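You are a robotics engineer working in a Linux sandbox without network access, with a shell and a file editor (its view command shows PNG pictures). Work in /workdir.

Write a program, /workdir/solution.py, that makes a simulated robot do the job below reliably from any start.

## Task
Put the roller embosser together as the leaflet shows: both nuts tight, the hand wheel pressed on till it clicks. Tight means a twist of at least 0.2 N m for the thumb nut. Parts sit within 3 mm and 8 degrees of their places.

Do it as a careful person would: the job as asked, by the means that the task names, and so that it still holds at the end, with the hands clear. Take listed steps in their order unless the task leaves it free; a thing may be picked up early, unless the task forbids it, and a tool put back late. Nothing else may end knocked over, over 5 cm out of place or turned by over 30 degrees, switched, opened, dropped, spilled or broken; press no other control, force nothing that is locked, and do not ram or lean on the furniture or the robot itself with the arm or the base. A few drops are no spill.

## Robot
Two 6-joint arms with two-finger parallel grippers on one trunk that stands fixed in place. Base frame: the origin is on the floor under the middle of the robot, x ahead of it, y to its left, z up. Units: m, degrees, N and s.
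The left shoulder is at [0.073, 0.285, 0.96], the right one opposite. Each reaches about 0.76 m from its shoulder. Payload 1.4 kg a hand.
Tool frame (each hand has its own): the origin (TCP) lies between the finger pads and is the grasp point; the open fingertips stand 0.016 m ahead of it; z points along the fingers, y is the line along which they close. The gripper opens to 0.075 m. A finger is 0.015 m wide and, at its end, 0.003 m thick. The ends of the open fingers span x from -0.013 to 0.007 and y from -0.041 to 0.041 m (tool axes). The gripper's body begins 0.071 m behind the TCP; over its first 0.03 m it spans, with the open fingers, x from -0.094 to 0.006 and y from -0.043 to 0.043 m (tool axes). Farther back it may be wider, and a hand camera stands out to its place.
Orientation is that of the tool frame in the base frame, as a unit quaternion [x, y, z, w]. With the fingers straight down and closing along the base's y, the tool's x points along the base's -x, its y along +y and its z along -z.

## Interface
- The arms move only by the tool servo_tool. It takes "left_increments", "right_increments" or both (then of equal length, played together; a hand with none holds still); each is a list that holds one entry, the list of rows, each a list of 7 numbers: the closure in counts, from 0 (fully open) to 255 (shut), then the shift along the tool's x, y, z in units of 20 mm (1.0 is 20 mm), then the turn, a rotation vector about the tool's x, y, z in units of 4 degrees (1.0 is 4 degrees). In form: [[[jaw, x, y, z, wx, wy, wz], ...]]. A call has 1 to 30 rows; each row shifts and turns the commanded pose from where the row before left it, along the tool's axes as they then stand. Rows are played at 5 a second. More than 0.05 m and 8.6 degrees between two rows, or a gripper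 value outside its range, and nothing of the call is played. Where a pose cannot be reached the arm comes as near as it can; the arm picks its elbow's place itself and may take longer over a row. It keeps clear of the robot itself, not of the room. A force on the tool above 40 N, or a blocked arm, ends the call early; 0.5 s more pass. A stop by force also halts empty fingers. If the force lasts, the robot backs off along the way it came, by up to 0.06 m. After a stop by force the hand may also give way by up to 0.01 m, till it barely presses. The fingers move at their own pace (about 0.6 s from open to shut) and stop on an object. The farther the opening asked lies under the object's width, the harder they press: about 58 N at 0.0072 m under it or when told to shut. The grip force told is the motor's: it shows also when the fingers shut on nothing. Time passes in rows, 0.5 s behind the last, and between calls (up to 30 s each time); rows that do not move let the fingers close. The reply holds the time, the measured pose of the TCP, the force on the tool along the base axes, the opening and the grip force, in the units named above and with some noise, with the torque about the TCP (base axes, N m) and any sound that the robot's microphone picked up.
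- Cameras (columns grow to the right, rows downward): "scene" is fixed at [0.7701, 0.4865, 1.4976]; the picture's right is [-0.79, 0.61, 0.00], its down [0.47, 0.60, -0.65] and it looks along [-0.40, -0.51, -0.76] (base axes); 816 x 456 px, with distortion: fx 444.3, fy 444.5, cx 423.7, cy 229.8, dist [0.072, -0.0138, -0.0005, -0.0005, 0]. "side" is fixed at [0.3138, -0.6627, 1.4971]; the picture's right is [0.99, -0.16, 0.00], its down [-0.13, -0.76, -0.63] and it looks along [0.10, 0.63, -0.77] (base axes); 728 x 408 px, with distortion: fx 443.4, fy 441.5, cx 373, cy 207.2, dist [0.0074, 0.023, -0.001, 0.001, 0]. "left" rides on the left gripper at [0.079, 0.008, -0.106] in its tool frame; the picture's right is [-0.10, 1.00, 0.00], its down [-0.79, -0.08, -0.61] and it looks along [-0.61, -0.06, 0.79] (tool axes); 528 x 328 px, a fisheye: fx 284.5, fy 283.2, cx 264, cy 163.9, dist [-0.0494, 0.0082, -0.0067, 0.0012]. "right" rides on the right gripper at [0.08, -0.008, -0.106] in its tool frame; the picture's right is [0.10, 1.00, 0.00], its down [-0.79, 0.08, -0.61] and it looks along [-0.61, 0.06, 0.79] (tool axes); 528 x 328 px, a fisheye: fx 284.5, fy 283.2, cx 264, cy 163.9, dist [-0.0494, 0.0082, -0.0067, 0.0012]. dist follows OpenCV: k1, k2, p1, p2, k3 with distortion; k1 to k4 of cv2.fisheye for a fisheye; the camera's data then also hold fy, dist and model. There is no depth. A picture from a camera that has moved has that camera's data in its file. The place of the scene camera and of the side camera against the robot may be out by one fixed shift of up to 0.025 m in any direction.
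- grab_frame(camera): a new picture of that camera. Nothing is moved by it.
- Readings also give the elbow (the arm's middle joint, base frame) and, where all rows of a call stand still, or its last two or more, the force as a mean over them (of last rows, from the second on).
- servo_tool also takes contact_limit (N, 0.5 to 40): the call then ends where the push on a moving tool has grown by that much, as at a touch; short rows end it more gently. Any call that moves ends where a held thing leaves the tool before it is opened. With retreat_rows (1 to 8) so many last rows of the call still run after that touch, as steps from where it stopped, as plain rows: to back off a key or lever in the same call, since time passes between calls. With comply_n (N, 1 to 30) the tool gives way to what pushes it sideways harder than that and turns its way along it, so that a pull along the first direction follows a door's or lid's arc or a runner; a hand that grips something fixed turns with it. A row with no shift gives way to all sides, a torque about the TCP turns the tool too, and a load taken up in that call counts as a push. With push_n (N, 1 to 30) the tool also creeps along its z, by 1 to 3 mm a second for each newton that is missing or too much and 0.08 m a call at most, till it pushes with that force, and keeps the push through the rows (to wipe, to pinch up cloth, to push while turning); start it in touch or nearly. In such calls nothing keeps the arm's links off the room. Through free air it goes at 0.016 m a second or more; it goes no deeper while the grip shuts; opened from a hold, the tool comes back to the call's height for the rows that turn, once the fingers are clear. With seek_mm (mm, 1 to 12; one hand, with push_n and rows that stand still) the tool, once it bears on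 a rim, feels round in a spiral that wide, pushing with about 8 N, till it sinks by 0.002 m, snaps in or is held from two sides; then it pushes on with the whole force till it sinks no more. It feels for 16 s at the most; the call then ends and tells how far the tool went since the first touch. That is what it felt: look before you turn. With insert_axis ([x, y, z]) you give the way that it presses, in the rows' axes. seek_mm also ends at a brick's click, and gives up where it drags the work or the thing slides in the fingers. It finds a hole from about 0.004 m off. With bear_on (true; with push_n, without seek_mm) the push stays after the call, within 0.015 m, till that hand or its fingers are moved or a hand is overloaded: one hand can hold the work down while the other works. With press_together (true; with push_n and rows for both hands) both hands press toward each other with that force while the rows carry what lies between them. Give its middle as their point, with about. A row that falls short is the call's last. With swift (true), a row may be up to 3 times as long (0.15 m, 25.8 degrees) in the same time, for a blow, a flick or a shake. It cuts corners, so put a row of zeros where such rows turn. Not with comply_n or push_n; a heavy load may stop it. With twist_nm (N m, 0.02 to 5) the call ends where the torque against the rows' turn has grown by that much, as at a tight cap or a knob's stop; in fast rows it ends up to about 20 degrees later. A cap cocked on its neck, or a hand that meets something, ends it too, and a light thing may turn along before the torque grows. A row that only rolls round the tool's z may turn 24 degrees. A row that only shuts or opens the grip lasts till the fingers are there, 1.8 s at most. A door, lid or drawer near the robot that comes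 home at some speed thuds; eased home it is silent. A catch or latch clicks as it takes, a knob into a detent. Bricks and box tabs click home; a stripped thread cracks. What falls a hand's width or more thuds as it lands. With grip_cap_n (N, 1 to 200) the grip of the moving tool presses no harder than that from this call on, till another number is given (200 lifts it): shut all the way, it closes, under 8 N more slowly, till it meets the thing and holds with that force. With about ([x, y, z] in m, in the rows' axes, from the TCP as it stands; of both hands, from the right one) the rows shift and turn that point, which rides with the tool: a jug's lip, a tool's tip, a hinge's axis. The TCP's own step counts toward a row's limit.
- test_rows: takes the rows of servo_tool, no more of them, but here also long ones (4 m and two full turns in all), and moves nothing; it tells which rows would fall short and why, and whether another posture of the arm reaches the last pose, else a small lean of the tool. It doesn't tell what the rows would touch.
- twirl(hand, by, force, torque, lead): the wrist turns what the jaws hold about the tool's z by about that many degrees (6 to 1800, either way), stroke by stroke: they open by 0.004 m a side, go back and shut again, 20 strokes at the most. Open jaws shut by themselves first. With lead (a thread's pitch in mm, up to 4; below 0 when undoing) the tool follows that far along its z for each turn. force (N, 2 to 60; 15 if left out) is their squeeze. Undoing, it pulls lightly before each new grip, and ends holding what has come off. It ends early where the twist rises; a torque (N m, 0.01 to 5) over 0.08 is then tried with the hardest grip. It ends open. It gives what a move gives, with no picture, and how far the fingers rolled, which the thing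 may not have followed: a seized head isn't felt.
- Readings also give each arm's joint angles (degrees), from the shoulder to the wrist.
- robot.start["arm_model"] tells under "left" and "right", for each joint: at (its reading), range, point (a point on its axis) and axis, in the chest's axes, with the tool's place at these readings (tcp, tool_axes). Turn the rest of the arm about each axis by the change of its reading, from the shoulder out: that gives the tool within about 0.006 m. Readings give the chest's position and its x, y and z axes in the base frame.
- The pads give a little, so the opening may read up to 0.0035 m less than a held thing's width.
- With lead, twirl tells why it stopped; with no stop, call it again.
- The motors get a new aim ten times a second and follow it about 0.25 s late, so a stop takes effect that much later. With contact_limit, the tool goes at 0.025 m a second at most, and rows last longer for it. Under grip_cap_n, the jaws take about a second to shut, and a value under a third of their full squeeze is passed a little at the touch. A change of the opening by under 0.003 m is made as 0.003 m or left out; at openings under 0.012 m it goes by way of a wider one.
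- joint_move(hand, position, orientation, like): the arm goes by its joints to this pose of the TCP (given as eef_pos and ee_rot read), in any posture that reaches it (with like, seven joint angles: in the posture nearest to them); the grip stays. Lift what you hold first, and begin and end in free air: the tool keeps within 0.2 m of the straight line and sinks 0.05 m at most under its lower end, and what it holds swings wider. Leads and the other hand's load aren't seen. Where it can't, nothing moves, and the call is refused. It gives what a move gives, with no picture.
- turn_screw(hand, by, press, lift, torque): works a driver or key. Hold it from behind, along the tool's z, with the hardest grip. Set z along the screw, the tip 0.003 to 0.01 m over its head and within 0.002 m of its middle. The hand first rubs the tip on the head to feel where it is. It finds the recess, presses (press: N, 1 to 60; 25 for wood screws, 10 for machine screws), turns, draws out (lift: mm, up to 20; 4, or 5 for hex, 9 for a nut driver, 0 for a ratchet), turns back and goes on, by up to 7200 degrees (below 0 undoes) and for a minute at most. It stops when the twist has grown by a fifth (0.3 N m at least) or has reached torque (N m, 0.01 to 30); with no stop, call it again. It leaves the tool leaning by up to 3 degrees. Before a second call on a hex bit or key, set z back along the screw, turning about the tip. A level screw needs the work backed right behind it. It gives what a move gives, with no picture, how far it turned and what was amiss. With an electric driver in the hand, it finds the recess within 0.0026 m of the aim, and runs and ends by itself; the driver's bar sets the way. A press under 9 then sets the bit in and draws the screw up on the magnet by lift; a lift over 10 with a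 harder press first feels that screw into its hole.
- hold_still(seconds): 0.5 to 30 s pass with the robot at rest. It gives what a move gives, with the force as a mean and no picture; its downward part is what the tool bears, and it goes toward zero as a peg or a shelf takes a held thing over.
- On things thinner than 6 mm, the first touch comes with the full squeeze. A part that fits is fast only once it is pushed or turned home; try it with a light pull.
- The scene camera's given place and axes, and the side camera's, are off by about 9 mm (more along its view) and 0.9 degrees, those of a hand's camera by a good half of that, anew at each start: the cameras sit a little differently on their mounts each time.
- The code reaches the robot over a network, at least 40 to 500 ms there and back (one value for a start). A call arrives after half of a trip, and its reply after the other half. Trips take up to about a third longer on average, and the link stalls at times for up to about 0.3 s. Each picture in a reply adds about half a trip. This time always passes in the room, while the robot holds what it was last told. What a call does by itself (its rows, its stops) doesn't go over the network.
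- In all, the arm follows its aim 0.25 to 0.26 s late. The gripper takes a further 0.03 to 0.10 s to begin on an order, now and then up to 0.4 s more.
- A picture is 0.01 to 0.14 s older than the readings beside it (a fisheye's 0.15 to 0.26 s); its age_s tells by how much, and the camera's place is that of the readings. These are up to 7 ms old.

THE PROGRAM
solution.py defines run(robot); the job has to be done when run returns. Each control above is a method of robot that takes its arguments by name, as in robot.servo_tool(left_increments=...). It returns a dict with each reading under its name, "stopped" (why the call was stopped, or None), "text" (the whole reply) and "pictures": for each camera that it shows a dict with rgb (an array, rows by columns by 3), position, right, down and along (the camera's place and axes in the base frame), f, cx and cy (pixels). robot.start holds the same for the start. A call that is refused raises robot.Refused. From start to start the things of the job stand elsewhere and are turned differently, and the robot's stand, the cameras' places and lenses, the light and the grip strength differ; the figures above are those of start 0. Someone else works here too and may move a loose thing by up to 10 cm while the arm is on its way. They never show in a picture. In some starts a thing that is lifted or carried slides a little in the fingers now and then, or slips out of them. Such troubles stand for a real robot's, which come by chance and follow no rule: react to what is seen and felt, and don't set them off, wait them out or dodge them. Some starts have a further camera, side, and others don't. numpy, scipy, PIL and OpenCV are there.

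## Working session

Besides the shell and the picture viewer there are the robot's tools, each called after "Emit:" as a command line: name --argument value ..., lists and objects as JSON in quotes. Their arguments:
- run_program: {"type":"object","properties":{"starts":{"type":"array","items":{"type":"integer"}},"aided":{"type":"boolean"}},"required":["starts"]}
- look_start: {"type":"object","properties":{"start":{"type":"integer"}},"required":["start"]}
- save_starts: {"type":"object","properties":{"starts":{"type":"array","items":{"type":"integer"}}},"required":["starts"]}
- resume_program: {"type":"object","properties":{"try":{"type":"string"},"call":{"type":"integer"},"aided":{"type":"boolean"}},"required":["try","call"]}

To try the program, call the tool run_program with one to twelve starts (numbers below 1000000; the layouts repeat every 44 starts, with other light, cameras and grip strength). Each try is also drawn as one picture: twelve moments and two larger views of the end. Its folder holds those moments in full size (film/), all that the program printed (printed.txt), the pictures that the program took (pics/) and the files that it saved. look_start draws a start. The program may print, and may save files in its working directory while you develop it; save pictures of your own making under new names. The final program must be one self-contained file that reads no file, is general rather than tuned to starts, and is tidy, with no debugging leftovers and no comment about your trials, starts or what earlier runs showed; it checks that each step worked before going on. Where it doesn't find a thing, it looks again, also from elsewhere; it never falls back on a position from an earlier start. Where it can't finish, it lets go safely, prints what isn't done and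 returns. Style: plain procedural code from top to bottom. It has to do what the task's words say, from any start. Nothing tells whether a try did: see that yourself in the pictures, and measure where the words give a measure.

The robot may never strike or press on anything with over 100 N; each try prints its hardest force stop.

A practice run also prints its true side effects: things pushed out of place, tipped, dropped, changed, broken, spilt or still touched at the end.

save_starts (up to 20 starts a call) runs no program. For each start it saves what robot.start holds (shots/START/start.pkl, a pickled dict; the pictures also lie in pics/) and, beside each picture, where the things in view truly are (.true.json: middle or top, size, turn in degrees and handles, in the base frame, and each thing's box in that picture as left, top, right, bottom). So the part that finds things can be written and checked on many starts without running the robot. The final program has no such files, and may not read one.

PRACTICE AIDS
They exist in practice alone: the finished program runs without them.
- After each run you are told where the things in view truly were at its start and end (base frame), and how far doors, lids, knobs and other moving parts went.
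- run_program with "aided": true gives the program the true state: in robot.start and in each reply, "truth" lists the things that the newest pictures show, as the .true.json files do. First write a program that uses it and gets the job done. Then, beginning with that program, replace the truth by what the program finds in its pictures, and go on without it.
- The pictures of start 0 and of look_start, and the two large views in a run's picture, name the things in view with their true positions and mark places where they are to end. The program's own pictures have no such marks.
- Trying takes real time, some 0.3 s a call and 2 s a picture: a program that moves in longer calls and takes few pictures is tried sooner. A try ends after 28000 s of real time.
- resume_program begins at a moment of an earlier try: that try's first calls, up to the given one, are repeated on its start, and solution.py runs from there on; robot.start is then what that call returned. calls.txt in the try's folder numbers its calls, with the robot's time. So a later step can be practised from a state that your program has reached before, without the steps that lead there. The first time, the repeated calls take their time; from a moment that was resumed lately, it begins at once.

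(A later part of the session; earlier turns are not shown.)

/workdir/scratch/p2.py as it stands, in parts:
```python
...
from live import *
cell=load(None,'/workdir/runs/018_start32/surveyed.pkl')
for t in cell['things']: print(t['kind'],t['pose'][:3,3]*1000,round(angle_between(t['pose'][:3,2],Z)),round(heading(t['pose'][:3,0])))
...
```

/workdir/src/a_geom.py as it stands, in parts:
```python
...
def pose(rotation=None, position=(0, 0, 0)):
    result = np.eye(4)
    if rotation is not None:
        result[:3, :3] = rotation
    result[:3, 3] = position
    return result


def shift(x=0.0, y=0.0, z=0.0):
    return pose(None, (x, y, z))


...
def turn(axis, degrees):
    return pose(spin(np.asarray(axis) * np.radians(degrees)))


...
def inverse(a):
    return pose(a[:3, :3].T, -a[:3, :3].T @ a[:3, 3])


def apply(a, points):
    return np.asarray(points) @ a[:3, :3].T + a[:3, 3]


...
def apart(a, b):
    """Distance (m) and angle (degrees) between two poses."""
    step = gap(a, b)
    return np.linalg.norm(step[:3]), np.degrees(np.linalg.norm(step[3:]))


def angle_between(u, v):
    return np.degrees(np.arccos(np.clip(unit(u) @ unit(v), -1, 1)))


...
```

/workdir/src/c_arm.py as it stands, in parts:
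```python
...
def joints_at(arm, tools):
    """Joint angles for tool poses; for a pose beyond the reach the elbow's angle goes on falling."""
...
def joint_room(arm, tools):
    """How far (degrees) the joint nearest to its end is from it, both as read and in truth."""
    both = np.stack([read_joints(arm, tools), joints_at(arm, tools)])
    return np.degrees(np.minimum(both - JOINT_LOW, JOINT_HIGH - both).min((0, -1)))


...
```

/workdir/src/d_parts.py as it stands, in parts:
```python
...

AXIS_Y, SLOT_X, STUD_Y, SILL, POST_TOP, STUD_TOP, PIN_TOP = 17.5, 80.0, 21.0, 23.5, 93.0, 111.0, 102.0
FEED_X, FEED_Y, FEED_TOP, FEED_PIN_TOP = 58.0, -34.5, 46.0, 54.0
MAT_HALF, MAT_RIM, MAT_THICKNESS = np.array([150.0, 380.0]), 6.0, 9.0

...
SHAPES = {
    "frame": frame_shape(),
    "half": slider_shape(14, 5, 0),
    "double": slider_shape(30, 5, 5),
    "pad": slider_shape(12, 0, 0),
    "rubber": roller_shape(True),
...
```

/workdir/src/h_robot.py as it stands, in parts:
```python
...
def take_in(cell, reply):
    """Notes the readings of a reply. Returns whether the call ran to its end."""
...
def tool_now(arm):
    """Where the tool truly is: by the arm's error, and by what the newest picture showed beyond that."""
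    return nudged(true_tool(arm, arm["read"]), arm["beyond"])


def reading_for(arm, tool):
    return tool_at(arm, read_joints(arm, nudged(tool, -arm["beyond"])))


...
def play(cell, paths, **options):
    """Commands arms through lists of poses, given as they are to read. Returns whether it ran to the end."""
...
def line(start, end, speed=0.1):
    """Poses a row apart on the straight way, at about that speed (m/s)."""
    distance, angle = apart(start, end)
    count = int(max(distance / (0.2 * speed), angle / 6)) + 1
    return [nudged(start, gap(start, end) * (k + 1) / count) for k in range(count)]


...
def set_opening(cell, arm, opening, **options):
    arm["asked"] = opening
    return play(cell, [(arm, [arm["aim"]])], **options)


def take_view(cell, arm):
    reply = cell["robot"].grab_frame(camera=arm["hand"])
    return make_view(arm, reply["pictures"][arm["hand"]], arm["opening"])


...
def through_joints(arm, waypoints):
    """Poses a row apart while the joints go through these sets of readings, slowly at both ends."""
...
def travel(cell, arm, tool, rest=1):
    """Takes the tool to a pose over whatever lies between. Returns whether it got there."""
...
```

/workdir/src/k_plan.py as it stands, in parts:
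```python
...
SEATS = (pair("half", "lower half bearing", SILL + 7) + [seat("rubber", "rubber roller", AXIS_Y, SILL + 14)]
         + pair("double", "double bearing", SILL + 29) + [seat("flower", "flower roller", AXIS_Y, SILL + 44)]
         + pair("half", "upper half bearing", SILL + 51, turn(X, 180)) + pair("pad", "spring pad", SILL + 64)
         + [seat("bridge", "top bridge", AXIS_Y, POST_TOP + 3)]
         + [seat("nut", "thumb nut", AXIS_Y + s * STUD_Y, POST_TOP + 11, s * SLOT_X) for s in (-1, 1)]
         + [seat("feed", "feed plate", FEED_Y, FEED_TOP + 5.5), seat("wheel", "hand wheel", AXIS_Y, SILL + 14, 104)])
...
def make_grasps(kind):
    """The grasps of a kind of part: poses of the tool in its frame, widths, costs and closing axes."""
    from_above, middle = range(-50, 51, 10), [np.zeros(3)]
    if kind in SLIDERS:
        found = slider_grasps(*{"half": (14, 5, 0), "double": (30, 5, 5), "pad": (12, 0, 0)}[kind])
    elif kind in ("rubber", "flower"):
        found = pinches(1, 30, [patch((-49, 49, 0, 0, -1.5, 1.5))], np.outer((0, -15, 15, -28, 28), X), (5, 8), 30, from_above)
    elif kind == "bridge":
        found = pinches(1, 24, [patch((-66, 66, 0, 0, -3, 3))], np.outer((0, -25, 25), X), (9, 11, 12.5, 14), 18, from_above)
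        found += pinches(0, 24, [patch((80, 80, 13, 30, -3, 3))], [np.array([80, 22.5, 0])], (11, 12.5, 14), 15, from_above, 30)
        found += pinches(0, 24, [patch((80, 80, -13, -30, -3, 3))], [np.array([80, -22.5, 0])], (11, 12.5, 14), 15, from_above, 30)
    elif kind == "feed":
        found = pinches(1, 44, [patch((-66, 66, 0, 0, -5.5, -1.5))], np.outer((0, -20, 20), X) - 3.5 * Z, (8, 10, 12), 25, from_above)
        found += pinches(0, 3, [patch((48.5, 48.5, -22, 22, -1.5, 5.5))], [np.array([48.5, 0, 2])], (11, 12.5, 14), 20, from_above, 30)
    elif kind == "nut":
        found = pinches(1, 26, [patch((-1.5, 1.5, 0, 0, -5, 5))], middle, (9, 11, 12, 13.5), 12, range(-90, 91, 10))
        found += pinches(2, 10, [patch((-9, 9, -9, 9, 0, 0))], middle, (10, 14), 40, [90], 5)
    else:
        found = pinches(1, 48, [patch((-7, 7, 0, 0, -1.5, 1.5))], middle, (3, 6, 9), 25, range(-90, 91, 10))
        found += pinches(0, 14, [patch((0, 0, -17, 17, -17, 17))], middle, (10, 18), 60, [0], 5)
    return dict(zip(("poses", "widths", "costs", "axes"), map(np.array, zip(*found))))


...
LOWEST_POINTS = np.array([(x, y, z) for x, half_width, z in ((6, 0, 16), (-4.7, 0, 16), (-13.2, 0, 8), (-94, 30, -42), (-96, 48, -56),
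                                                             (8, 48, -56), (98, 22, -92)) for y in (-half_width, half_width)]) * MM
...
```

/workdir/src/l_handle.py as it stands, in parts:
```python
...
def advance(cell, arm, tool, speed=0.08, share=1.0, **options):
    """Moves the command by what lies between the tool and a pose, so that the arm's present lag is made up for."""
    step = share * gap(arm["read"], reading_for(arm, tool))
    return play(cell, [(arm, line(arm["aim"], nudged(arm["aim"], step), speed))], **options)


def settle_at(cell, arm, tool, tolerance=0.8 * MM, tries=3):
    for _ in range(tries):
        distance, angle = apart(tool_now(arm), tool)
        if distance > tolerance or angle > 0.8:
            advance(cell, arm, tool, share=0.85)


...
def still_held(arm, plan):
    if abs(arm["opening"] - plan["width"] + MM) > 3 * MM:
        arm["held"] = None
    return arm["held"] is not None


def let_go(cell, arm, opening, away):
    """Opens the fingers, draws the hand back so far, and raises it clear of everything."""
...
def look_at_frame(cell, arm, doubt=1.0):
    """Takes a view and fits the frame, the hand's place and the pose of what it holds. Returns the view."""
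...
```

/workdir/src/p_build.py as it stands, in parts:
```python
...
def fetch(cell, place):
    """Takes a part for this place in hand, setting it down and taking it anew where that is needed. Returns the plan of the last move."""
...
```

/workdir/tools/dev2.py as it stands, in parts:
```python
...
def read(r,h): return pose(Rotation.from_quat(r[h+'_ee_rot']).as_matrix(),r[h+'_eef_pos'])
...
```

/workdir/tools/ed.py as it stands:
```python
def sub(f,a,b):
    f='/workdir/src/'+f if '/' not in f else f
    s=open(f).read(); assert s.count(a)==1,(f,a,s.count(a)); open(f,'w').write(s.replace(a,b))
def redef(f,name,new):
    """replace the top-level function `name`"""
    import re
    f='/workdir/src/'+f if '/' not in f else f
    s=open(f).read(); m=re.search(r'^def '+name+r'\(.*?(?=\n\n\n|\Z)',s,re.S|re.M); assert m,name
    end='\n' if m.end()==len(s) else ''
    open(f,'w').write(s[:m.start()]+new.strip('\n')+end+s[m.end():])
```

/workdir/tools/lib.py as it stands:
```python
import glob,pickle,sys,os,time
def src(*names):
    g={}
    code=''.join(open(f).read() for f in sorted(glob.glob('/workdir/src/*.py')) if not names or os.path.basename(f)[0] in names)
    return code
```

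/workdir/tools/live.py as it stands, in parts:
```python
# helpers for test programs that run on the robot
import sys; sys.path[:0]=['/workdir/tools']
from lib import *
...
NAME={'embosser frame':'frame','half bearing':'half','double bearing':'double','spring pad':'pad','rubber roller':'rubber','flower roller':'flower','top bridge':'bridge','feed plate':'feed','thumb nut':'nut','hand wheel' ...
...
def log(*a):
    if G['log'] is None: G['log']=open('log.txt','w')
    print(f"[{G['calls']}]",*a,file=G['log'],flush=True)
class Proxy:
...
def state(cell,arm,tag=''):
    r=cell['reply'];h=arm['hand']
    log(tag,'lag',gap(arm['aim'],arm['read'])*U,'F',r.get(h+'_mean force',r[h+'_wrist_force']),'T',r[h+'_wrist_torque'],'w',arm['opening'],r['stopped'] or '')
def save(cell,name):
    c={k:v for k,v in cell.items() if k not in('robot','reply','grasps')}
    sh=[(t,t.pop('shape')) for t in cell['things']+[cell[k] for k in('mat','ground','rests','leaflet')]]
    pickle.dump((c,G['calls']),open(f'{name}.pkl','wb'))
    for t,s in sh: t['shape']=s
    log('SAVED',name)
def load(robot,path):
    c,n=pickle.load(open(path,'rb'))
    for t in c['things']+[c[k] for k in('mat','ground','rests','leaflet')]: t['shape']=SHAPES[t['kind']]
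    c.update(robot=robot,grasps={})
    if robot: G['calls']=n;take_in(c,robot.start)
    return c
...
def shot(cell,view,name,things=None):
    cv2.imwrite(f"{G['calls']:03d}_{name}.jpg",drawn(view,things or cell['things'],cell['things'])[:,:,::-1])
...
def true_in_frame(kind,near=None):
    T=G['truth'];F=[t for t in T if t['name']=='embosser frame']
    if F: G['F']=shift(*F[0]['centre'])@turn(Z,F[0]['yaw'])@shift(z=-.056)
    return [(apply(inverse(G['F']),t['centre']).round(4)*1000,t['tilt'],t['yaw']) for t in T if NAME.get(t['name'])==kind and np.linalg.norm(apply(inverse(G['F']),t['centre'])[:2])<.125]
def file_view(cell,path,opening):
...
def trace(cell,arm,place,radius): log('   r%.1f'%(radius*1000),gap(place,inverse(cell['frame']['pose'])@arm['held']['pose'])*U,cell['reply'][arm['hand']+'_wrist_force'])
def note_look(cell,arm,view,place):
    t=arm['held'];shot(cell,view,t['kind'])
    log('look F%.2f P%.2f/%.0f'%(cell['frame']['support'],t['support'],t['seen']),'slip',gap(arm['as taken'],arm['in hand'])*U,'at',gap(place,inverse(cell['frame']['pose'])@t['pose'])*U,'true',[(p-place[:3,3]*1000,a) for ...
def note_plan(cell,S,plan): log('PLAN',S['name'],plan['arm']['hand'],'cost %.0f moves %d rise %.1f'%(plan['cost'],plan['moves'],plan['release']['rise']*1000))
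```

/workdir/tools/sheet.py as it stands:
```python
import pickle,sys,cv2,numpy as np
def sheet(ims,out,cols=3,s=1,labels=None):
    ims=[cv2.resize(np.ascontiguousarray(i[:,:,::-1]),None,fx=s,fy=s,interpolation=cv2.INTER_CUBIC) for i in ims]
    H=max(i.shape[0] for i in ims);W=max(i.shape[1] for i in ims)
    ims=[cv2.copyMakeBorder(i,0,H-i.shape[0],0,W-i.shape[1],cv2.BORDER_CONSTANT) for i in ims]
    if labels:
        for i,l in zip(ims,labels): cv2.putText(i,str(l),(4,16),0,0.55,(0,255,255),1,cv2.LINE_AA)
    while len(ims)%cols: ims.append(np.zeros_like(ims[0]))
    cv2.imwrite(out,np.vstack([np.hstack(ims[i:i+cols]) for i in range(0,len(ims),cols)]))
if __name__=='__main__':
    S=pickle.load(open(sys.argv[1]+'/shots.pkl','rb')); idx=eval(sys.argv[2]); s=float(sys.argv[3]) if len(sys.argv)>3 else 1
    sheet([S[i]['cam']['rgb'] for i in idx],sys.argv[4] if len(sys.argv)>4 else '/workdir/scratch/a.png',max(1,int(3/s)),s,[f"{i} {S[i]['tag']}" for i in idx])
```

```bash
cd /workdir; cat > src/m_seat.py <<'EOF'


# ---------------------------------------------------------------- putting parts into the frame

def tool_for(cell, arm, place, rise=0.0):
    """The tool pose that has the held part so far over a place given in the frame's own axes."""
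    return cell["frame"]["pose"] @ shift(z=rise) @ place @ inverse(arm["in hand"])


def offset_now(cell, arm, place):
    """From a place in the frame to the held part, along the frame's axes."""
    return apply(inverse(cell["frame"]["pose"]), arm["held"]["pose"][:3, 3]) - place[:3, 3]


def ring(radius):
    """Level shifts that go once round, ending a millimetre farther out than they begin, and back to the middle."""
    angles = np.arange(9) * np.pi / 4
    radii = np.r_[radius + np.arange(8) * MM / 8, 0]
    return radii[:, None] * np.c_[np.cos(angles), np.sin(angles), 0 * angles]


def lower(cell, arm, place, entry, goal):
    """Lowers the held part to a rise over its place, keeping it in line till it is guided, and feeling round where it rests."""
    middle, offset, radius = arm["aim"], offset_now(cell, arm, place), 0.0
    start = level = offset[2]
    for _ in range(40):
        guided, before = offset[2] < entry - 3 * MM, offset[2]
        if not guided:
            middle = shift(*(-0.6 * cell["frame"]["pose"][:3, :2] @ offset[:2])) @ middle
        step, most = (13 * MM, 15 * MM) if guided and not radius else (3.5 * MM, 7 * MM)
        level = max(level - step, before - most, goal - (3 * MM if goal else 6 * MM))
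        pressed = shift(z=level - start) @ middle
        way = [shift(*aside) @ pressed for aside in ring(radius)] if radius else line(arm["aim"], pressed, 0.03)
        finished = play(cell, [(arm, way)])
        trace(cell, arm, place, radius)
        offset = offset_now(cell, arm, place)
        stalled = offset[2] > before - 1.5 * MM and level < max(before - 6 * MM, goal - 2 * MM)
        if offset[2] < goal + (4.5 if stalled and radius else 1.5) * MM:
            return True
        if not finished or radius > 8 * MM:
            return False
        radius = max(radius + 1.2 * MM, 1.5 * MM) if stalled else 0.0
    return False


def entry_rise(kind, place):
    """The rise over its place at which a part comes level with the top of the posts or pins."""
    top = {"bridge": STUD_TOP, "nut": STUD_TOP, "feed": FEED_PIN_TOP}.get(kind, POST_TOP) * MM
    return top - (place[2, 3] - COLLAR if kind in ROLLERS else apply(place, SHAPES[kind]["corners"])[:, 2].min())


def line_up(cell, arm, place, rise):
    """Brings the held part to rest over its place, looking again after each long correction."""
    for _ in range(3):
        view = look_at_frame(cell, arm)
        distance, angle = apart(tool_now(arm), tool_for(cell, arm, place, rise))
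        note_look(cell, arm, view, place)
        settle_at(cell, arm, tool_for(cell, arm, place, rise), 1.0 * MM, 2)
        if distance < 0.012 and angle < 3:
            break


def put_in(cell, plan):
    """Puts the held part into its place from above and lets it go. Returns whether it went down all the way."""
    arm, kind = plan["arm"], plan["thing"]["kind"]
    place, goal = inverse(cell["frame"]["pose"]) @ plan["end"], plan["release"]["rise"]
    entry = entry_rise(kind, place)
    travel(cell, arm, tool_for(cell, arm, place, entry + 13 * MM))
    if kind in ROLLERS:
        line_up(cell, arm, place, entry + 5 * MM)
        entry = COLLAR
        advance(cell, arm, tool_for(cell, arm, place, entry + 13 * MM), 0.05)
    for _ in range(3):
        if not still_held(arm, plan):
            return False
        line_up(cell, arm, place, entry + 8 * MM)
        done = lower(cell, arm, place, entry, goal)
        if done or offset_now(cell, arm, place)[2] < entry - 5 * MM:
            break
        advance(cell, arm, tool_for(cell, arm, place, entry + 13 * MM), 0.05)
    let_go(cell, arm, plan["release"]["opening"], 0.02 * Z)
    return done
EOF
cat > /tmp/e.py <<'EOF'
import sys; sys.path.insert(0,'/workdir/tools')
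from ed import *
sub('d_parts.py','80.0, 21.0, 23.5, 93.0,','80.0, 21.0, 24.0, 93.5,')
sub('d_parts.py','MAT_HALF, MAT_RIM,','ROLLERS, COLLAR = ("rubber", "flower"), 7 * MM\nMAT_HALF, MAT_RIM,')
sub('k_plan.py','AXIS_Y, POST_TOP + 3)]','AXIS_Y, SILL + 73.5)]')
sub('k_plan.py','POST_TOP + 11, s * SLOT_X','SILL + 81.5, s * SLOT_X')
import re,glob
for f in glob.glob('/workdir/src/*.py'):
    s=open(f).read();t=s.replace('kind in ("rubber", "flower")','kind in ROLLERS')
    if t!=s: open(f,'w').write(t)
sub('/workdir/tools/live.py',"t['tilt'],t['yaw']) for","t['tilt'],t['yaw'],[round(z*1000-749) for z in t['foot_top_z']]) for")
sub('/workdir/tools/live.py',"for p,a,b in true_in_frame","for p,a,*b in true_in_frame")
EOF
python3 /tmp/e.py; grep -n '"rubber", "flower"' src/*.py
cat > solution.py <<'EOF'
import sys; sys.path.insert(0,'/workdir/tools')
from live import *
def run(robot):
    cell=load(Proxy(robot),'/workdir/runs/020_start32/s10.pkl')
    for k in NAME.values(): log(k,true_in_frame(k))
    S=SEATS[11]
    plan=fetch(cell,S);arm=plan['arm']
    place=inverse(cell['frame']['pose'])@plan['end'];entry=entry_rise('nut',place);log('entry',entry)
    travel(cell, arm, tool_for(cell, arm, place, entry + 13 * MM))
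    line_up(cell, arm, place, entry + 8 * MM)
    save(cell,'nut0')
    ok=lower(cell,arm,place,entry,entry-4*MM)
    v=look_at_frame(cell,arm);note_look(cell,arm,v,place);log(ok,true_in_frame('nut'));state(cell,arm)
    save(cell,'nut1')
    r=cell['robot'].twirl(hand=arm['hand'],by=720,lead=1.0);log(r['text']);take_in(cell,r)
    v=take_view(cell,arm);shot(cell,v,'twirled');log(true_in_frame('nut'))
EOF
```

```text
src/d_parts.py:7:ROLLERS, COLLAR = ("rubber", "flower"), 7 * MM
```

Emit:
resume_program --try "020_start32" --call 380 --aided true

```text
start 32: the program ran to its end; ended at 642 s after 27 calls; force stops 0; side effects: none; picture: runs/021_start32/film.png
truly, at the start (base frame, m): embosser frame middle [0.353, 0.16, 0.805], turned -90.0 degrees; half bearing middle [0.219, -0.142, 0.756], turned -126.0 degrees; double bearing middle [0.314, 0.01, 0.764], turned -115.0 degrees; half bearing middle [0.24, -0.192, 0.756], turned -90.0 degrees; spring pad middle [0.354, -0.165, 0.755], turned -3.0 degrees; half bearing middle [0.239, -0.226, 0.756], turned 92.0 degrees; double bearing middle [0.369, -0.257, 0.755], turned -115.0 degrees; half bearing middle [0.306, -0.03, 0.756], turned -90.0 degrees; spring pad middle [0.43, -0.217, 0.755], turned 112.0 degrees; rubber roller middle [0.254, 0.39, 0.764], turned 0.0 degrees; flower roller middle [0.331, 0.4, 0.764], turned -180.0 degrees; top bridge middle [0.451, 0.424, 0.752], turned 49.0 degrees; feed plate middle [0.45, -0.12, 0.762], turned -90.0 degrees; thumb nut middle [0.287, -0.082, 0.754], turned -113.0 degrees; thumb nut middle [0.3, -0.26, 0.745], turned -12.0 degrees; hand wheel middle [0.376, -0.04, 0.773], turned -180.0 degrees
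truly, at the end (base frame, m): embosser frame middle [0.354, 0.161, 0.805], turned -90.0 degrees; half bearing middle [0.371, 0.24, 0.78], turned 90.0 degrees; double bearing middle [0.371, 0.241, 0.802], turned -91.0 degrees; half bearing middle [0.245, -0.016, 0.756], turned -1.0 degrees; spring pad middle [0.439, 0.316, 0.763], turned -90.0 degrees; half bearing middle [0.371, 0.08, 0.78], turned 90.0 degrees; double bearing middle [0.357, -0.013, 0.758], turned 6.0 degrees; half bearing middle [0.37, 0.24, 0.842], turned -90.0 degrees; spring pad middle [0.371, 0.08, 0.825], turned 90.0 degrees; rubber roller middle [0.37, 0.15, 0.787], turned 0.0 degrees; flower roller middle [0.373, 0.166, 0.818], turned 103.0 degrees; top bridge middle [0.38, 0.161, 0.855], turned -96.0 degrees; feed plate middle [0.45, -0.12, 0.762], turned -90.0 degrees; thumb nut middle [0.243, 0.273, 0.761], turned -64.0 degrees; thumb nut middle [0.3, -0.26, 0.745], turned -12.0 degrees; hand wheel middle [0.375, -0.045, 0.773], turned 4.0 degrees
```

```bash
cd /workdir; cat runs/021_start32/log.txt | cut -c1-400 | head -90; ls runs/021_start32/*.jpg
```

```text
[380] frame [(array([ 0.,  0., 56.]), 0, -90.0, [0, 111])]
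[380] half [(array([-80.,  18.,  31.]), 0, 90.0, [24, 38]), (array([80., 18., 31.]), 0, 90.0, [24, 38]), (array([-81.,  17.,  93.]), 134, -91.0, [76, 110])]
[380] double [(array([-81.,  18.,  53.]), 0, -90.0, [38, 68])]
[380] pad [(array([80., 18., 76.]), 6, 90.0, [68, 83])]
[380] rubber [(array([10., 17., 38.]), 90, 0.0, [20, 56])]
[380] flower [(array([-6., 20., 69.]), 87, 120.0, [49, 89])]
[380] bridge [(array([  0.,  17., 106.]), 5, -90.0, [94, 118])]
[380] feed []
[380] nut []
[380] wheel []
[380] PLAN thumb nut left cost 9 moves 1 rise 0.0
[382] hover 0.66 [ 0.57 -0.5   0.41 -0.    0.   -0.13] beyond [-0.81  0.62 -0.27  0.2   0.12  0.07]
[389] entry 0.010500000000000176
[391] look F0.63 P0.48/224 slip [ 2.53  0.36  2.23  0.38  3.25 -0.02] at [ 7.11  4.02 19.5  -1.64 -0.83  0.39] true [(array([ 8. ,  6.5, 16.5]), 4)]
[393] SAVED nut0
[394]    r0.0 [ 5.48  2.42 18.66  1.07 -1.74 -0.09] [1.8, -4.7, 5.9]
[395]    r0.0 [ 5.23  2.31 18.3   1.43 -2.35 -0.02] [1.0, -6.7, 8.8]
[396]    r1.5 [-5.29 -3.46 15.35  0.56 -1.33 -0.19] [0.3, -3.1, 6.4]
[397]    r0.0 [-5.22 -3.3  15.28  0.39 -0.97 -0.17] [-1.9, -0.8, 7.0]
[398]    r1.5 [-5.52 -3.12 15.59 -0.18 -0.21 -0.13] [-0.6, -1.9, 9.8]
[399]    r2.7 [-5.18 -3.09 15.79 -0.39  0.7   0.05] [0.2, -2.0, 9.9]
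[400]    r3.9 [-4.53 -2.8  15.82 -0.85  1.43 -0.02] [0.9, -1.2, 9.2]
[401]    r5.1 [-3.88 -2.7  15.99 -1.18  2.26 -0.09] [1.3, -1.2, 9.1]
[402]    r6.3 [-3.51 -2.18 16.39 -1.47  2.63 -0.07] [1.4, -1.7, 9.2]
[403]    r7.5 [-2.4  -2.04 16.42 -1.63  3.1  -0.16] [0.9, -0.8, 8.6]
[404]    r8.7 [-1.88 -1.77 16.49 -1.74  3.11 -0.17] [0.7, -0.1, 8.0]
[405] look F0.61 P0.56/206 slip [ 0.9   0.33  1.79  0.2   1.98 -0.01] at [-2.67 -0.8  17.23 -0.47  3.14 -0.11] true [(array([-1. ,  2.5, 14.5]), 3)]
[405] False [(array([-81.,  -1., 120.]), 3, -82.0, [114, 126])]
[405]  lag [-1.8   4.05  6.51  0.81 -0.7   0.23] F [0.7, -0.1, 8.0] T [0.01, -0.19, 0.01] w 0.0229 
[405] SAVED nut1
[406] STOPPED twirl the grip shut on nothing
[406] HEARD heard: thud
[406] time_s: 641.9
left_eef_pos: [0.3549, 0.2468, 0.8787]
left_ee_rot: [0.745, 0.666, 0.003, -0.032]
left_wrist_force: [0.6, -0.1, 0.8]
left_mean force: [0.46, -0.26, 0.35]
left_wrist_torque: [0.01, -0.04, 0.01]
left_grip_width: 0.0
left_finger_force: 43.3
left_joint angles: [19.6, 14.5, 0.0, 112.4, 56.1, 92.0, -76.8]
left_elbow: [0.141, 0.2709, 1.216]
right_eef_pos: [0.3047, -0.3877, 1.0182]
right_ee_rot: [0.176, 0.981, -0.014, 0.079]
right_wrist_force: [-0.3, 0.3, 0.5]
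right_mean force: [0.07, -0.16, 0.1]
right_wrist_torque: [0.01, -0.03, 0.0]
right_grip_width: 0.0141
right_finger_force: 0.1
right_joint angles: [-19.8, -0.9, 0.0, 95.9, 75.9, 90.1, 0.5]
right_elbow: [0.0749, -0.305, 1.224]
chest position: [0.0001, 0.0001, 0.9601]
chest axes: [[1.0, 0.0, 0.0], [0.0, 1.0, 0.0], [0.0, 0.0, 1.0]]
heard: thud
fingers rolled: 100.0
strokes: 2
stopped: the grip shut on nothing
[407] []
runs/021_start32/391_nut.jpg
runs/021_start32/405_nut.jpg
runs/021_start32/407_twirled.jpg
```

```bash
cd /workdir; cat > solution.py <<'EOF'
import sys; sys.path.insert(0,'/workdir/tools')
from live import *
def run(robot):
    cell=load(Proxy(robot),'/workdir/runs/018_start32/surveyed.pkl')
    S=SEATS[10];S['pose']=shift(z=-.001)@S['pose']
    plan=fetch(cell,S);t=plan['thing']
    ok=put_in(cell,plan);t['seat']=S;t['pose']=cell['frame']['pose']@S['pose']
    S=SEATS[11]
    plan=fetch(cell,S);arm=plan['arm'];log(arm['opening'],inverse(plan['grasp'])[:3,3]*1000)
    place=inverse(cell['frame']['pose'])@plan['end'];entry=entry_rise('nut',place);log('entry',entry)
    travel(cell, arm, tool_for(cell, arm, place, entry + 13 * MM))
    line_up(cell, arm, place, entry + 8 * MM);log(ok,true_in_frame('bridge'))
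    save(cell,'nut0')
    ok=lower(cell,arm,place,entry,entry-4*MM)
    v=look_at_frame(cell,arm);note_look(cell,arm,v,place);log(ok,true_in_frame('nut'));state(cell,arm)
    save(cell,'nut1')
    for i in range(2):
        r=cell['robot'].twirl(hand=arm['hand'],by=720,lead=1.0);log(brief(r));take_in(cell,r)
        v=take_view(cell,arm);shot(cell,v,'twirled');log(true_in_frame('nut'))
EOF
cat >> tools/live.py <<'EOF'
def brief(r): return ' | '.join(l for l in r['text'].split('\n') if not l.startswith(('left_','right_','left ','right ','chest')))
EOF
```

```text
(no output)
```

Emit:
resume_program --try "018_start32" --call 24 --aided true

```text
start 32: the program ran to its end; ended at 232 s after 48 calls; force stops 0; side effects: none; picture: runs/022_start32/film.png
truly, at the start (base frame, m): embosser frame middle [0.353, 0.16, 0.805], turned -90.0 degrees; half bearing middle [0.219, -0.142, 0.756], turned -126.0 degrees; double bearing middle [0.314, 0.01, 0.764], turned -115.0 degrees; half bearing middle [0.24, -0.192, 0.756], turned -90.0 degrees; spring pad middle [0.354, -0.165, 0.755], turned -3.0 degrees; half bearing middle [0.239, -0.226, 0.756], turned 92.0 degrees; double bearing middle [0.369, -0.257, 0.755], turned -115.0 degrees; half bearing middle [0.306, -0.03, 0.756], turned -90.0 degrees; spring pad middle [0.43, -0.217, 0.755], turned 112.0 degrees; rubber roller middle [0.254, 0.39, 0.764], turned 0.0 degrees; flower roller middle [0.331, 0.4, 0.764], turned -180.0 degrees; top bridge middle [0.451, 0.424, 0.752], turned 49.0 degrees; feed plate middle [0.45, -0.12, 0.762], turned -90.0 degrees; thumb nut middle [0.287, -0.082, 0.754], turned -113.0 degrees; thumb nut middle [0.3, -0.26, 0.745], turned -12.0 degrees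; hand wheel middle [0.376, -0.04, 0.773], turned -180.0 degrees
truly, at the end (base frame, m): embosser frame middle [0.353, 0.16, 0.805], turned -90.0 degrees; half bearing middle [0.219, -0.142, 0.756], turned -127.0 degrees; double bearing middle [0.314, 0.01, 0.764], turned -115.0 degrees; half bearing middle [0.24, -0.192, 0.756], turned -90.0 degrees; spring pad middle [0.354, -0.165, 0.755], turned -3.0 degrees; half bearing middle [0.239, -0.226, 0.756], turned 92.0 degrees; double bearing middle [0.369, -0.257, 0.755], turned -115.0 degrees; half bearing middle [0.306, -0.03, 0.756], turned -90.0 degrees; spring pad middle [0.43, -0.217, 0.755], turned 112.0 degrees; rubber roller middle [0.254, 0.391, 0.764], turned 0.0 degrees; flower roller middle [0.331, 0.4, 0.764], turned 180.0 degrees; top bridge middle [0.371, 0.159, 0.847], turned -90.0 degrees; feed plate middle [0.45, -0.12, 0.762], turned -90.0 degrees; thumb nut middle [0.349, 0.24, 0.861], turned 179.0 degrees; thumb nut middle [0.3, -0.26, 0.745], turned -12.0 degrees; hand wheel middle [0.376, -0.04, 0.773], turned -180.0 degrees
```

```bash
cd /workdir; cat runs/022_start32/log.txt | cut -c1-400 | head -90; ls runs/022_start32/*.jpg
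```

```text
[24] PLAN top bridge left cost 11 moves 1 rise 0.0
[27] hover 0.84 [ 0.84 -0.09  1.06 -0.81  1.49 -0.28] beyond [-0.78 -0.58 -0.32 -0.04  0.05 -0.06]
[35] look F0.63 P0.48/402 slip [-1.23  0.19 -0.66  0.04  0.13 -0.03] at [-1.83 -1.99 28.93 -0.61  0.08  0.59] true [(array([-1. , -2.5, 26.5]), 2)]
[38]    r0.0 [ 0.39  0.5  23.68  0.26 -0.31  0.11] [0.2, -0.6, 0.0]
[39]    r0.0 [ 0.27  0.52 21.84  0.18 -0.23  0.11] [0.6, -0.1, 1.3]
[40]    r0.0 [-0.44 -0.19 16.56  0.35 -0.07 -0.04] [1.2, -0.9, 0.3]
[41]    r0.0 [ 0.19 -0.35 13.15  0.34 -0.08 -0.04] [-0.1, -0.1, -0.3]
[42]    r0.0 [-0.57  0.49  5.67  0.5   0.09 -0.03] [0.3, -0.9, 4.3]
[43]    r0.0 [-1.09  0.8   5.57  0.5   0.09  0.13] [-0.5, 0.2, 5.9]
[44]    r1.5 [-0.57  0.59  5.77  0.5   0.09 -0.03] [0.6, 0.4, 3.5]
[45]    r2.7 [-0.72  1.17  5.81  0.43  0.33 -0.02] [2.0, -1.7, 4.9]
[46]    r3.9 [-0.81  1.51  5.79  0.66  0.25  0.14] [0.1, -1.9, 3.9]
[47]    r5.1 [-0.61  1.19  5.76  0.58  0.33 -0.02] [3.7, -2.3, 4.3]
[48]    r6.3 [-0.09  0.55  6.01  0.5   0.4  -0.02] [5.5, -3.7, 3.4]
[49]    r7.5 [-0.95  0.77  5.9   0.58  0.64  0.15] [1.2, -2.7, 4.8]
[50]    r8.7 [-1.06  0.97  5.81  0.59  0.64 -0.01] [2.5, -2.6, 4.0]
[52] PLAN thumb nut left cost 9 moves 1 rise 0.0
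[54] hover 0.70 [ 0.08  0.12  0.4  -0.    0.    0.27] beyond [-0.5   1.58 -0.78  0.32 -0.02 -0.03]
[59] 0.0244 [ 0.  0. 12.]
[59] entry 0.010500000000000079
[61] look F0.63 P0.61/223 slip [ 1.91  0.08 -0.17  0.27  0.44 -0.  ] at [ 0.41 -2.35 20.84 -0.76 -0.09 -0.09] true [(array([ 1. , -2.5, 21.5]), 1)]
[63] False [(array([ 0., 17., 98.]), 0, -90.0, [95, 101])]
[63] SAVED nut0
[64]    r0.0 [ 0.01  1.04 17.54  0.13 -0.2  -0.2 ] [0.7, 0.7, -0.3]
[65]    r0.0 [-0.51 -0.01 13.49  0.02 -0.18 -0.2 ] [-0.7, -0.3, 0.5]
[66]    r0.0 [-0.6  -0.14  9.09  0.   -0.29 -0.2 ] [4.8, -1.4, -0.4]
[67]    r0.0 [-0.28 -0.56  6.35  0.26 -0.11 -0.19] [2.1, -0.8, 1.2]
[68] look F0.59 P0.58/224 slip [ 1.84  0.1  -0.17  0.26  0.3  -0.  ] at [-0.52 -0.79  6.52  0.43 -0.11 -0.12] true [(array([-0. , -0.5,  6.5]), 0)]
[68] True [(array([-80.,  -4., 112.]), 0, -69.0, [107, 117])]
[68]  lag [-0.85  0.59  0.44 -0.13  0.   -0.11] F [2.1, -0.8, 1.2] T [-0.19, 0.08, -0.01] w 0.0244 
[68] SAVED nut1
[69] time_s: 165.5 | fingers rolled: 103.0 | strokes: 5
[70] [(array([-80.,  -4., 112.]), 0, -168.0, [107, 117])]
[71] time_s: 231.8 | fingers rolled: 3.0 | strokes: 3
[72] [(array([-80.,  -4., 112.]), 0, 179.0, [107, 117])]
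runs/022_start32/035_bridge.jpg
runs/022_start32/061_nut.jpg
runs/022_start32/068_nut.jpg
runs/022_start32/070_twirled.jpg
runs/022_start32/072_twirled.jpg
```

```bash
cd /workdir; for d in runs/012_* runs/01[89]* runs/02*; do echo $d $(stat -c '%y' $d/solution.py $d/film.png | cut -c12-19) $(ls -tr $d/pics | head -1 | xargs -I{} stat -c %y $d/pics/{} | cut -c12-19) $(ls -t $d/pics | head -1 | xargs -I{} stat -c %y $d/pics/{} | cut -c12-19) $(tail -1 $d/calls.txt); done; ls -l --time-style=full-iso runs/022_start32/*.jpg | cut -c40-; python3 - <<'EOF'
import cv2,numpy as np
d='/workdir/runs/022_start32/'
ims=[cv2.imread(d+n) for n in ('061_nut.jpg','068_nut.jpg','070_twirled.jpg','072_twirled.jpg')]
ims=[i[100:460,300:800] for i in ims]
cv2.imwrite('/workdir/scratch/a.png',np.vstack([np.hstack(ims[:2]),np.hstack(ims[2:])]))
EOF
```

```text
runs/012_start1 01:21:03 00:00:00 00:00:00 00:00:00 22 29.1 s grab_frame
runs/012_start12 01:23:09 00:00:00 00:00:00 00:00:00 22 25.0 s grab_frame
runs/012_start16 01:23:17 00:00:00 00:00:00 00:00:00 22 27.3 s grab_frame
runs/012_start19 01:22:12 00:00:00 00:00:00 00:00:00 22 24.0 s grab_frame
runs/012_start26 01:21:05 00:00:00 00:00:00 00:00:00 22 25.4 s grab_frame
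runs/012_start28 01:23:08 00:00:00 00:00:00 00:00:00 22 32.6 s grab_frame
runs/012_start3 01:22:04 00:00:00 00:00:00 00:00:00 22 26.7 s grab_frame
runs/012_start32 01:22:08 00:00:00 00:00:00 00:00:00 22 27.5 s grab_frame
runs/012_start37 01:20:58 00:00:00 00:00:00 00:00:00 22 31.2 s grab_frame
runs/012_start39 01:23:11 00:00:00 00:00:00 00:00:00 22 29.9 s grab_frame
runs/012_start6 01:21:06 00:00:00 00:00:00 00:00:00 22 30.0 s grab_frame
runs/012_start9 01:22:10 00:00:00 00:00:00 00:00:00 22 25.0 s grab_frame
runs/018_start32 02:22:30 00:00:00 00:00:00 00:00:00 353 505.0 s grab_frame
runs/019_start32 02:45:31 00:00:00 00:00:00 00:00:00 359 500.1 s grab_frame
runs/020_start32 03:05:38 00:00:00 00:00:00 00:00:00 380 546.9 s grab_frame
runs/021_start32 03:27:56 00:00:00 00:00:00 00:00:00 407 642.1 s grab_frame
runs/022_start32 03:43:15 00:00:00 00:00:00 00:00:00 72 232.0 s grab_frame
-25 03:43:44.691561092 +0000 runs/022_start32/035_bridge.jpg
-25 03:45:02.886833431 +0000 runs/022_start32/061_nut.jpg
-25 03:45:14.040712827 +0000 runs/022_start32/068_nut.jpg
-25 03:46:41.081344789 +0000 runs/022_start32/070_twirled.jpg
-25 03:48:35.591156893 +0000 runs/022_start32/072_twirled.jpg
```

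View /workdir/scratch/a.png

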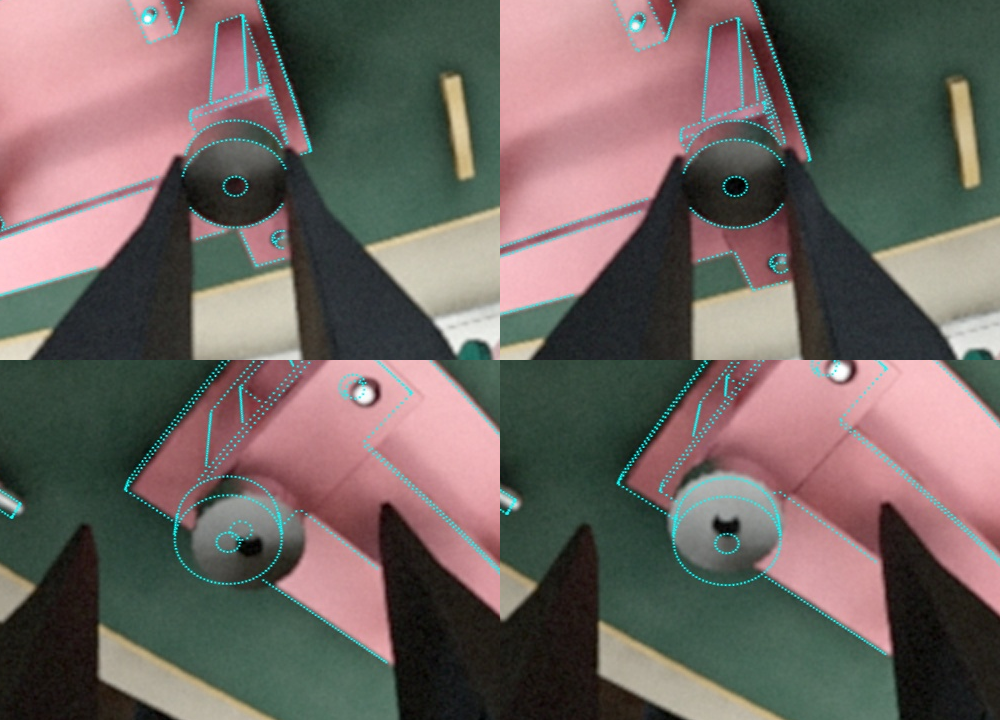

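```bash
cd /workdir; cat > /tmp/e.py <<'EOF'
import sys; sys.path.insert(0,'/workdir/tools')
from ed import *
sub('d_parts.py','80.0, 21.0, 24.0, 93.5,','80.0, 21.0, 24.0, 95.0,')
sub('k_plan.py','AXIS_Y, SILL + 73.5)]','AXIS_Y, POST_TOP + 3)]')
sub('k_plan.py','SILL + 81.5, s * SLOT_X','POST_TOP + 11, s * SLOT_X')
EOF
python3 /tmp/e.py
cat > src/n_nuts.py <<'EOF'


# ---------------------------------------------------------------- running the thumb nuts down

def longest_run(good):
    """Start and length of the longest row of true values."""
    edges = np.flatnonzero(np.diff(np.r_[0, good, 0]))
    starts, lengths = edges[::2], edges[1::2] - edges[::2]
    return (starts[lengths.argmax()], lengths.max()) if len(starts) else (0, 0)


def stroke_for(arm, middle):
    """Tool poses 5 degrees apart, clockwise, on the longest turn that the arm can give a nut whose middle is there."""
    best, headings = [], np.arange(0, -720, -5)
    for tilt in (0, 10, -10, 20, -20, 30, -30):
        leaning = turn(Y, tilt) @ pose(DOWN)
        lowest = apply(leaning, LOWEST_POINTS[:6])[:, 2].min()
        grasp = shift(z=-2.5 * MM - lowest) @ leaning @ shift(x=(lowest + 2.5 * MM) * -np.sin(np.radians(tilt)))
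        tools = np.array([shift(*middle) @ turn(Z, angle) @ grasp for angle in headings])
        start, length = longest_run(joint_room(arm, tools) > 4)
        if min(length, 37) > len(best) + 4:
            best = list(tools[start + max(length - 37, 0) // 2:][:min(length, 37)])
    return best
EOF
cat > scratch/n1.py <<'EOF'
import sys; sys.path[:0]=['/workdir/tools']
from live import *
cell=load(None,'/workdir/runs/022_start32/nut1.pkl');arm=cell['arms'][0]
for d in (.2,.28,.35,.38,.41,.44,.47,.5,.53):
    m=arm['shoulder']*(1,1,0)+(d*.9,-d*.436,.855);s=stroke_for(arm,m)
    print(d,len(s)*5-5,s and round(angle_between(s[0][:3,2],-Z)),s and apply(inverse(s[0]),m)*1000,s and np.degrees(joints_at(arm,s[0])).round(),s and np.degrees(joints_at(arm,s[-1])).round())
EOF
export OMP_NUM_THREADS=1 OPENBLAS_NUM_THREADS=1; python3 scratch/n1.py
```

```text
0.2 180 0 [ 0.   0.  13.5] [-13. -10. 140.  50.  -0. -83.] [-38.  -8. 138.  50.  -0.  72.]
0.28 180 0 [ 0.   0.  13.5] [-17.   8. 122.  50.  -0. -82.] [-35.   8. 122.  50.  -0.  80.]
0.35 180 0 [ 0.   0.  13.5] [-19.  22. 104.  54.  -0. -84.] [-33.  22. 104.  54.  -0.  82.]
0.38 180 0 [ 0.  -0.  13.5] [-19.  28.  95.  57.  -0. -84.] [-32.  28.  95.  57.  -0.  83.]
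0.41 180 0 [ 0.   0.  13.5] [-20.  34.  85.  60.  -0. -85.] [-32.  35.  85.  61.  -0.  83.]
0.44 180 10 [ 4.97  0.   14.08] [-24.  41.  74.  66.  10. -89.] [-28.  41.  74.  65. -10.  87.]
0.47 170 10 [ 4.97  0.   14.08] [-24.  49.  59.  71.  10. -84.] [-28.  49.  59.  71. -10.  82.]
0.5 140 30 [14.36 -0.   12.43] [-30.  51.  55.  65.  29. -73.] [-22.  51.  57.  63. -29.  71.]
0.53 100 30 [14.36 -0.   12.43] [-29.  53.  53.  55.  24. -50.] [-23.  52.  54.  54. -23.  48.]
```

```bash
cd /workdir; cat > /tmp/e.py <<'EOF'
import sys; sys.path.insert(0,'/workdir/tools')
from ed import *
sub('n_nuts.py','''        leaning = turn(Y, tilt) @ pose(DOWN)
        lowest = apply(leaning, LOWEST_POINTS[:6])[:, 2].min()
        grasp = shift(z=-2.5 * MM - lowest) @ leaning @ shift(x=(lowest + 2.5 * MM) * -np.sin(np.radians(tilt)))
''','''        leaning = turn(Y, tilt) @ pose(DOWN) @ shift(0.08 * MM * tilt, 0, -14.5 * MM)
        grasp = shift(z=-2.5 * MM - apply(leaning, LOWEST_POINTS[:6])[:, 2].min()) @ leaning
''')
EOF
python3 /tmp/e.py; export OMP_NUM_THREADS=1 OPENBLAS_NUM_THREADS=1; python3 scratch/n1.py | tail -4
cat > solution.py <<'EOF'
import sys; sys.path.insert(0,'/workdir/tools')
from live import *
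def run(robot):
    cell=load(Proxy(robot),'/workdir/runs/022_start32/nut1.pkl');arm=cell['arms'][0];nut=arm['held']
    log(true_in_frame('nut'))
    set_opening(cell,arm,.044);arm['held']=None
    tools=stroke_for(arm,apply(cell['frame']['pose'],SEATS[11]['pose'][:3,3]))
    R=[reading_for(arm,t) for t in tools]
    play(cell,[(arm,through_joints(arm,joints_at(arm,R[0])))])
    for i in range(16):
        t0=cell['reply']['time_s']
        arm['asked']=0;play(cell,[(arm,[arm['aim']])],grip_cap_n=10);t1=cell['reply']['time_s'];w=arm['opening'];f=cell['reply']['left_finger_force']
        play(cell,[(arm,R[4::4]+[R[-1]]*2)],swift=True);state(cell,arm,'turned %d w %.4f f %.1f'%(i,w,f));t2=cell['reply']['time_s']
        lag=gap(arm['aim'],arm['read'])*U
        set_opening(cell,arm,.044);t3=cell['reply']['time_s']
        play(cell,[(arm,R[-5::-4])],swift=True);state(cell,arm,'   back');t4=cell['reply']['time_s']
        if i<3 or i%2 or abs(lag[5])>2: v=take_view(cell,arm);log('   ',np.diff([t0,t1,t2,t3,t4]),true_in_frame('nut'),true_in_frame('frame'))
        if abs(lag[5])>4: break
    shot(cell,v,'end');save(cell,'run')
EOF
```

```text
0.44 180 10 [ 0.78  0.   14.38] [-24.  41.  74.  66.  10. -89.] [-28.  41.  74.  65. -10.  87.]
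0.47 170 10 [ 0.78  0.   14.38] [-24.  49.  60.  71.  10. -84.] [-27.  49.  60.  70. -10.  83.]
0.5 150 30 [ 2.7   0.   15.02] [-32.  53.  52.  69.  30. -80.] [-20.  52.  54.  68. -29.  78.]
0.53 110 30 [ 2.7   0.   15.02] [-31.  53.  53.  58.  26. -57.] [-21.  52.  55.  56. -25.  55.]
```

Emit:
resume_program --try "022_start32" --call 68 --aided true

```text
start 32: the program crashed; ended at 229 s after 66 calls; force stops 0; side effects: none; picture: runs/023_start32/film.png
truly, at the start (base frame, m): embosser frame middle [0.353, 0.16, 0.805], turned -90.0 degrees; half bearing middle [0.219, -0.142, 0.756], turned -126.0 degrees; double bearing middle [0.314, 0.01, 0.764], turned -115.0 degrees; half bearing middle [0.24, -0.192, 0.756], turned -90.0 degrees; spring pad middle [0.354, -0.165, 0.755], turned -3.0 degrees; half bearing middle [0.239, -0.226, 0.756], turned 92.0 degrees; double bearing middle [0.369, -0.257, 0.755], turned -115.0 degrees; half bearing middle [0.306, -0.03, 0.756], turned -90.0 degrees; spring pad middle [0.43, -0.217, 0.755], turned 112.0 degrees; rubber roller middle [0.254, 0.39, 0.764], turned 0.0 degrees; flower roller middle [0.331, 0.4, 0.764], turned -180.0 degrees; top bridge middle [0.451, 0.424, 0.752], turned 49.0 degrees; feed plate middle [0.45, -0.12, 0.762], turned -90.0 degrees; thumb nut middle [0.287, -0.082, 0.754], turned -113.0 degrees; thumb nut middle [0.3, -0.26, 0.745], turned -12.0 degrees; hand wheel middle [0.376, -0.04, 0.773], turned -180.0 degrees
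truly, at the end (base frame, m): embosser frame middle [0.352, 0.16, 0.805], turned -90.0 degrees; half bearing middle [0.219, -0.142, 0.756], turned -127.0 degrees; double bearing middle [0.314, 0.01, 0.764], turned -115.0 degrees; half bearing middle [0.24, -0.192, 0.756], turned -90.0 degrees; spring pad middle [0.354, -0.165, 0.755], turned -3.0 degrees; half bearing middle [0.239, -0.226, 0.756], turned 92.0 degrees; double bearing middle [0.369, -0.257, 0.755], turned -115.0 degrees; half bearing middle [0.306, -0.03, 0.756], turned -90.0 degrees; spring pad middle [0.43, -0.217, 0.755], turned 112.0 degrees; rubber roller middle [0.254, 0.391, 0.764], turned 0.0 degrees; flower roller middle [0.331, 0.4, 0.764], turned 180.0 degrees; top bridge middle [0.37, 0.16, 0.847], turned -90.0 degrees; feed plate middle [0.45, -0.12, 0.762], turned -90.0 degrees; thumb nut middle [0.349, 0.24, 0.855], turned -84.0 degrees; thumb nut middle [0.3, -0.26, 0.745], turned -12.0 degrees; hand wheel middle [0.376, -0.04, 0.773], turned -180.0 degrees
Traceback (most recent call last):
  File "solution.py", line 16, in run
    play(cell,[(arm,R[-5::-4])],swift=True);state(cell,arm,'   back');t4=cell['reply']['time_s']
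    ~~~~^^^^^^^^^^^^^^^^^^^^^^^^^^^^^^^^^^^
  File "SRC", line 1047, in play
  File "/workdir/tools/live.py", line 17, in call
    G['calls']+=1;r=getattr(s.r,n)(**k);G['last']=r
                    ~~~~~~~~~~~~~~^^^^^
Refused: row 1 steps farther than a row can; nothing moved
```

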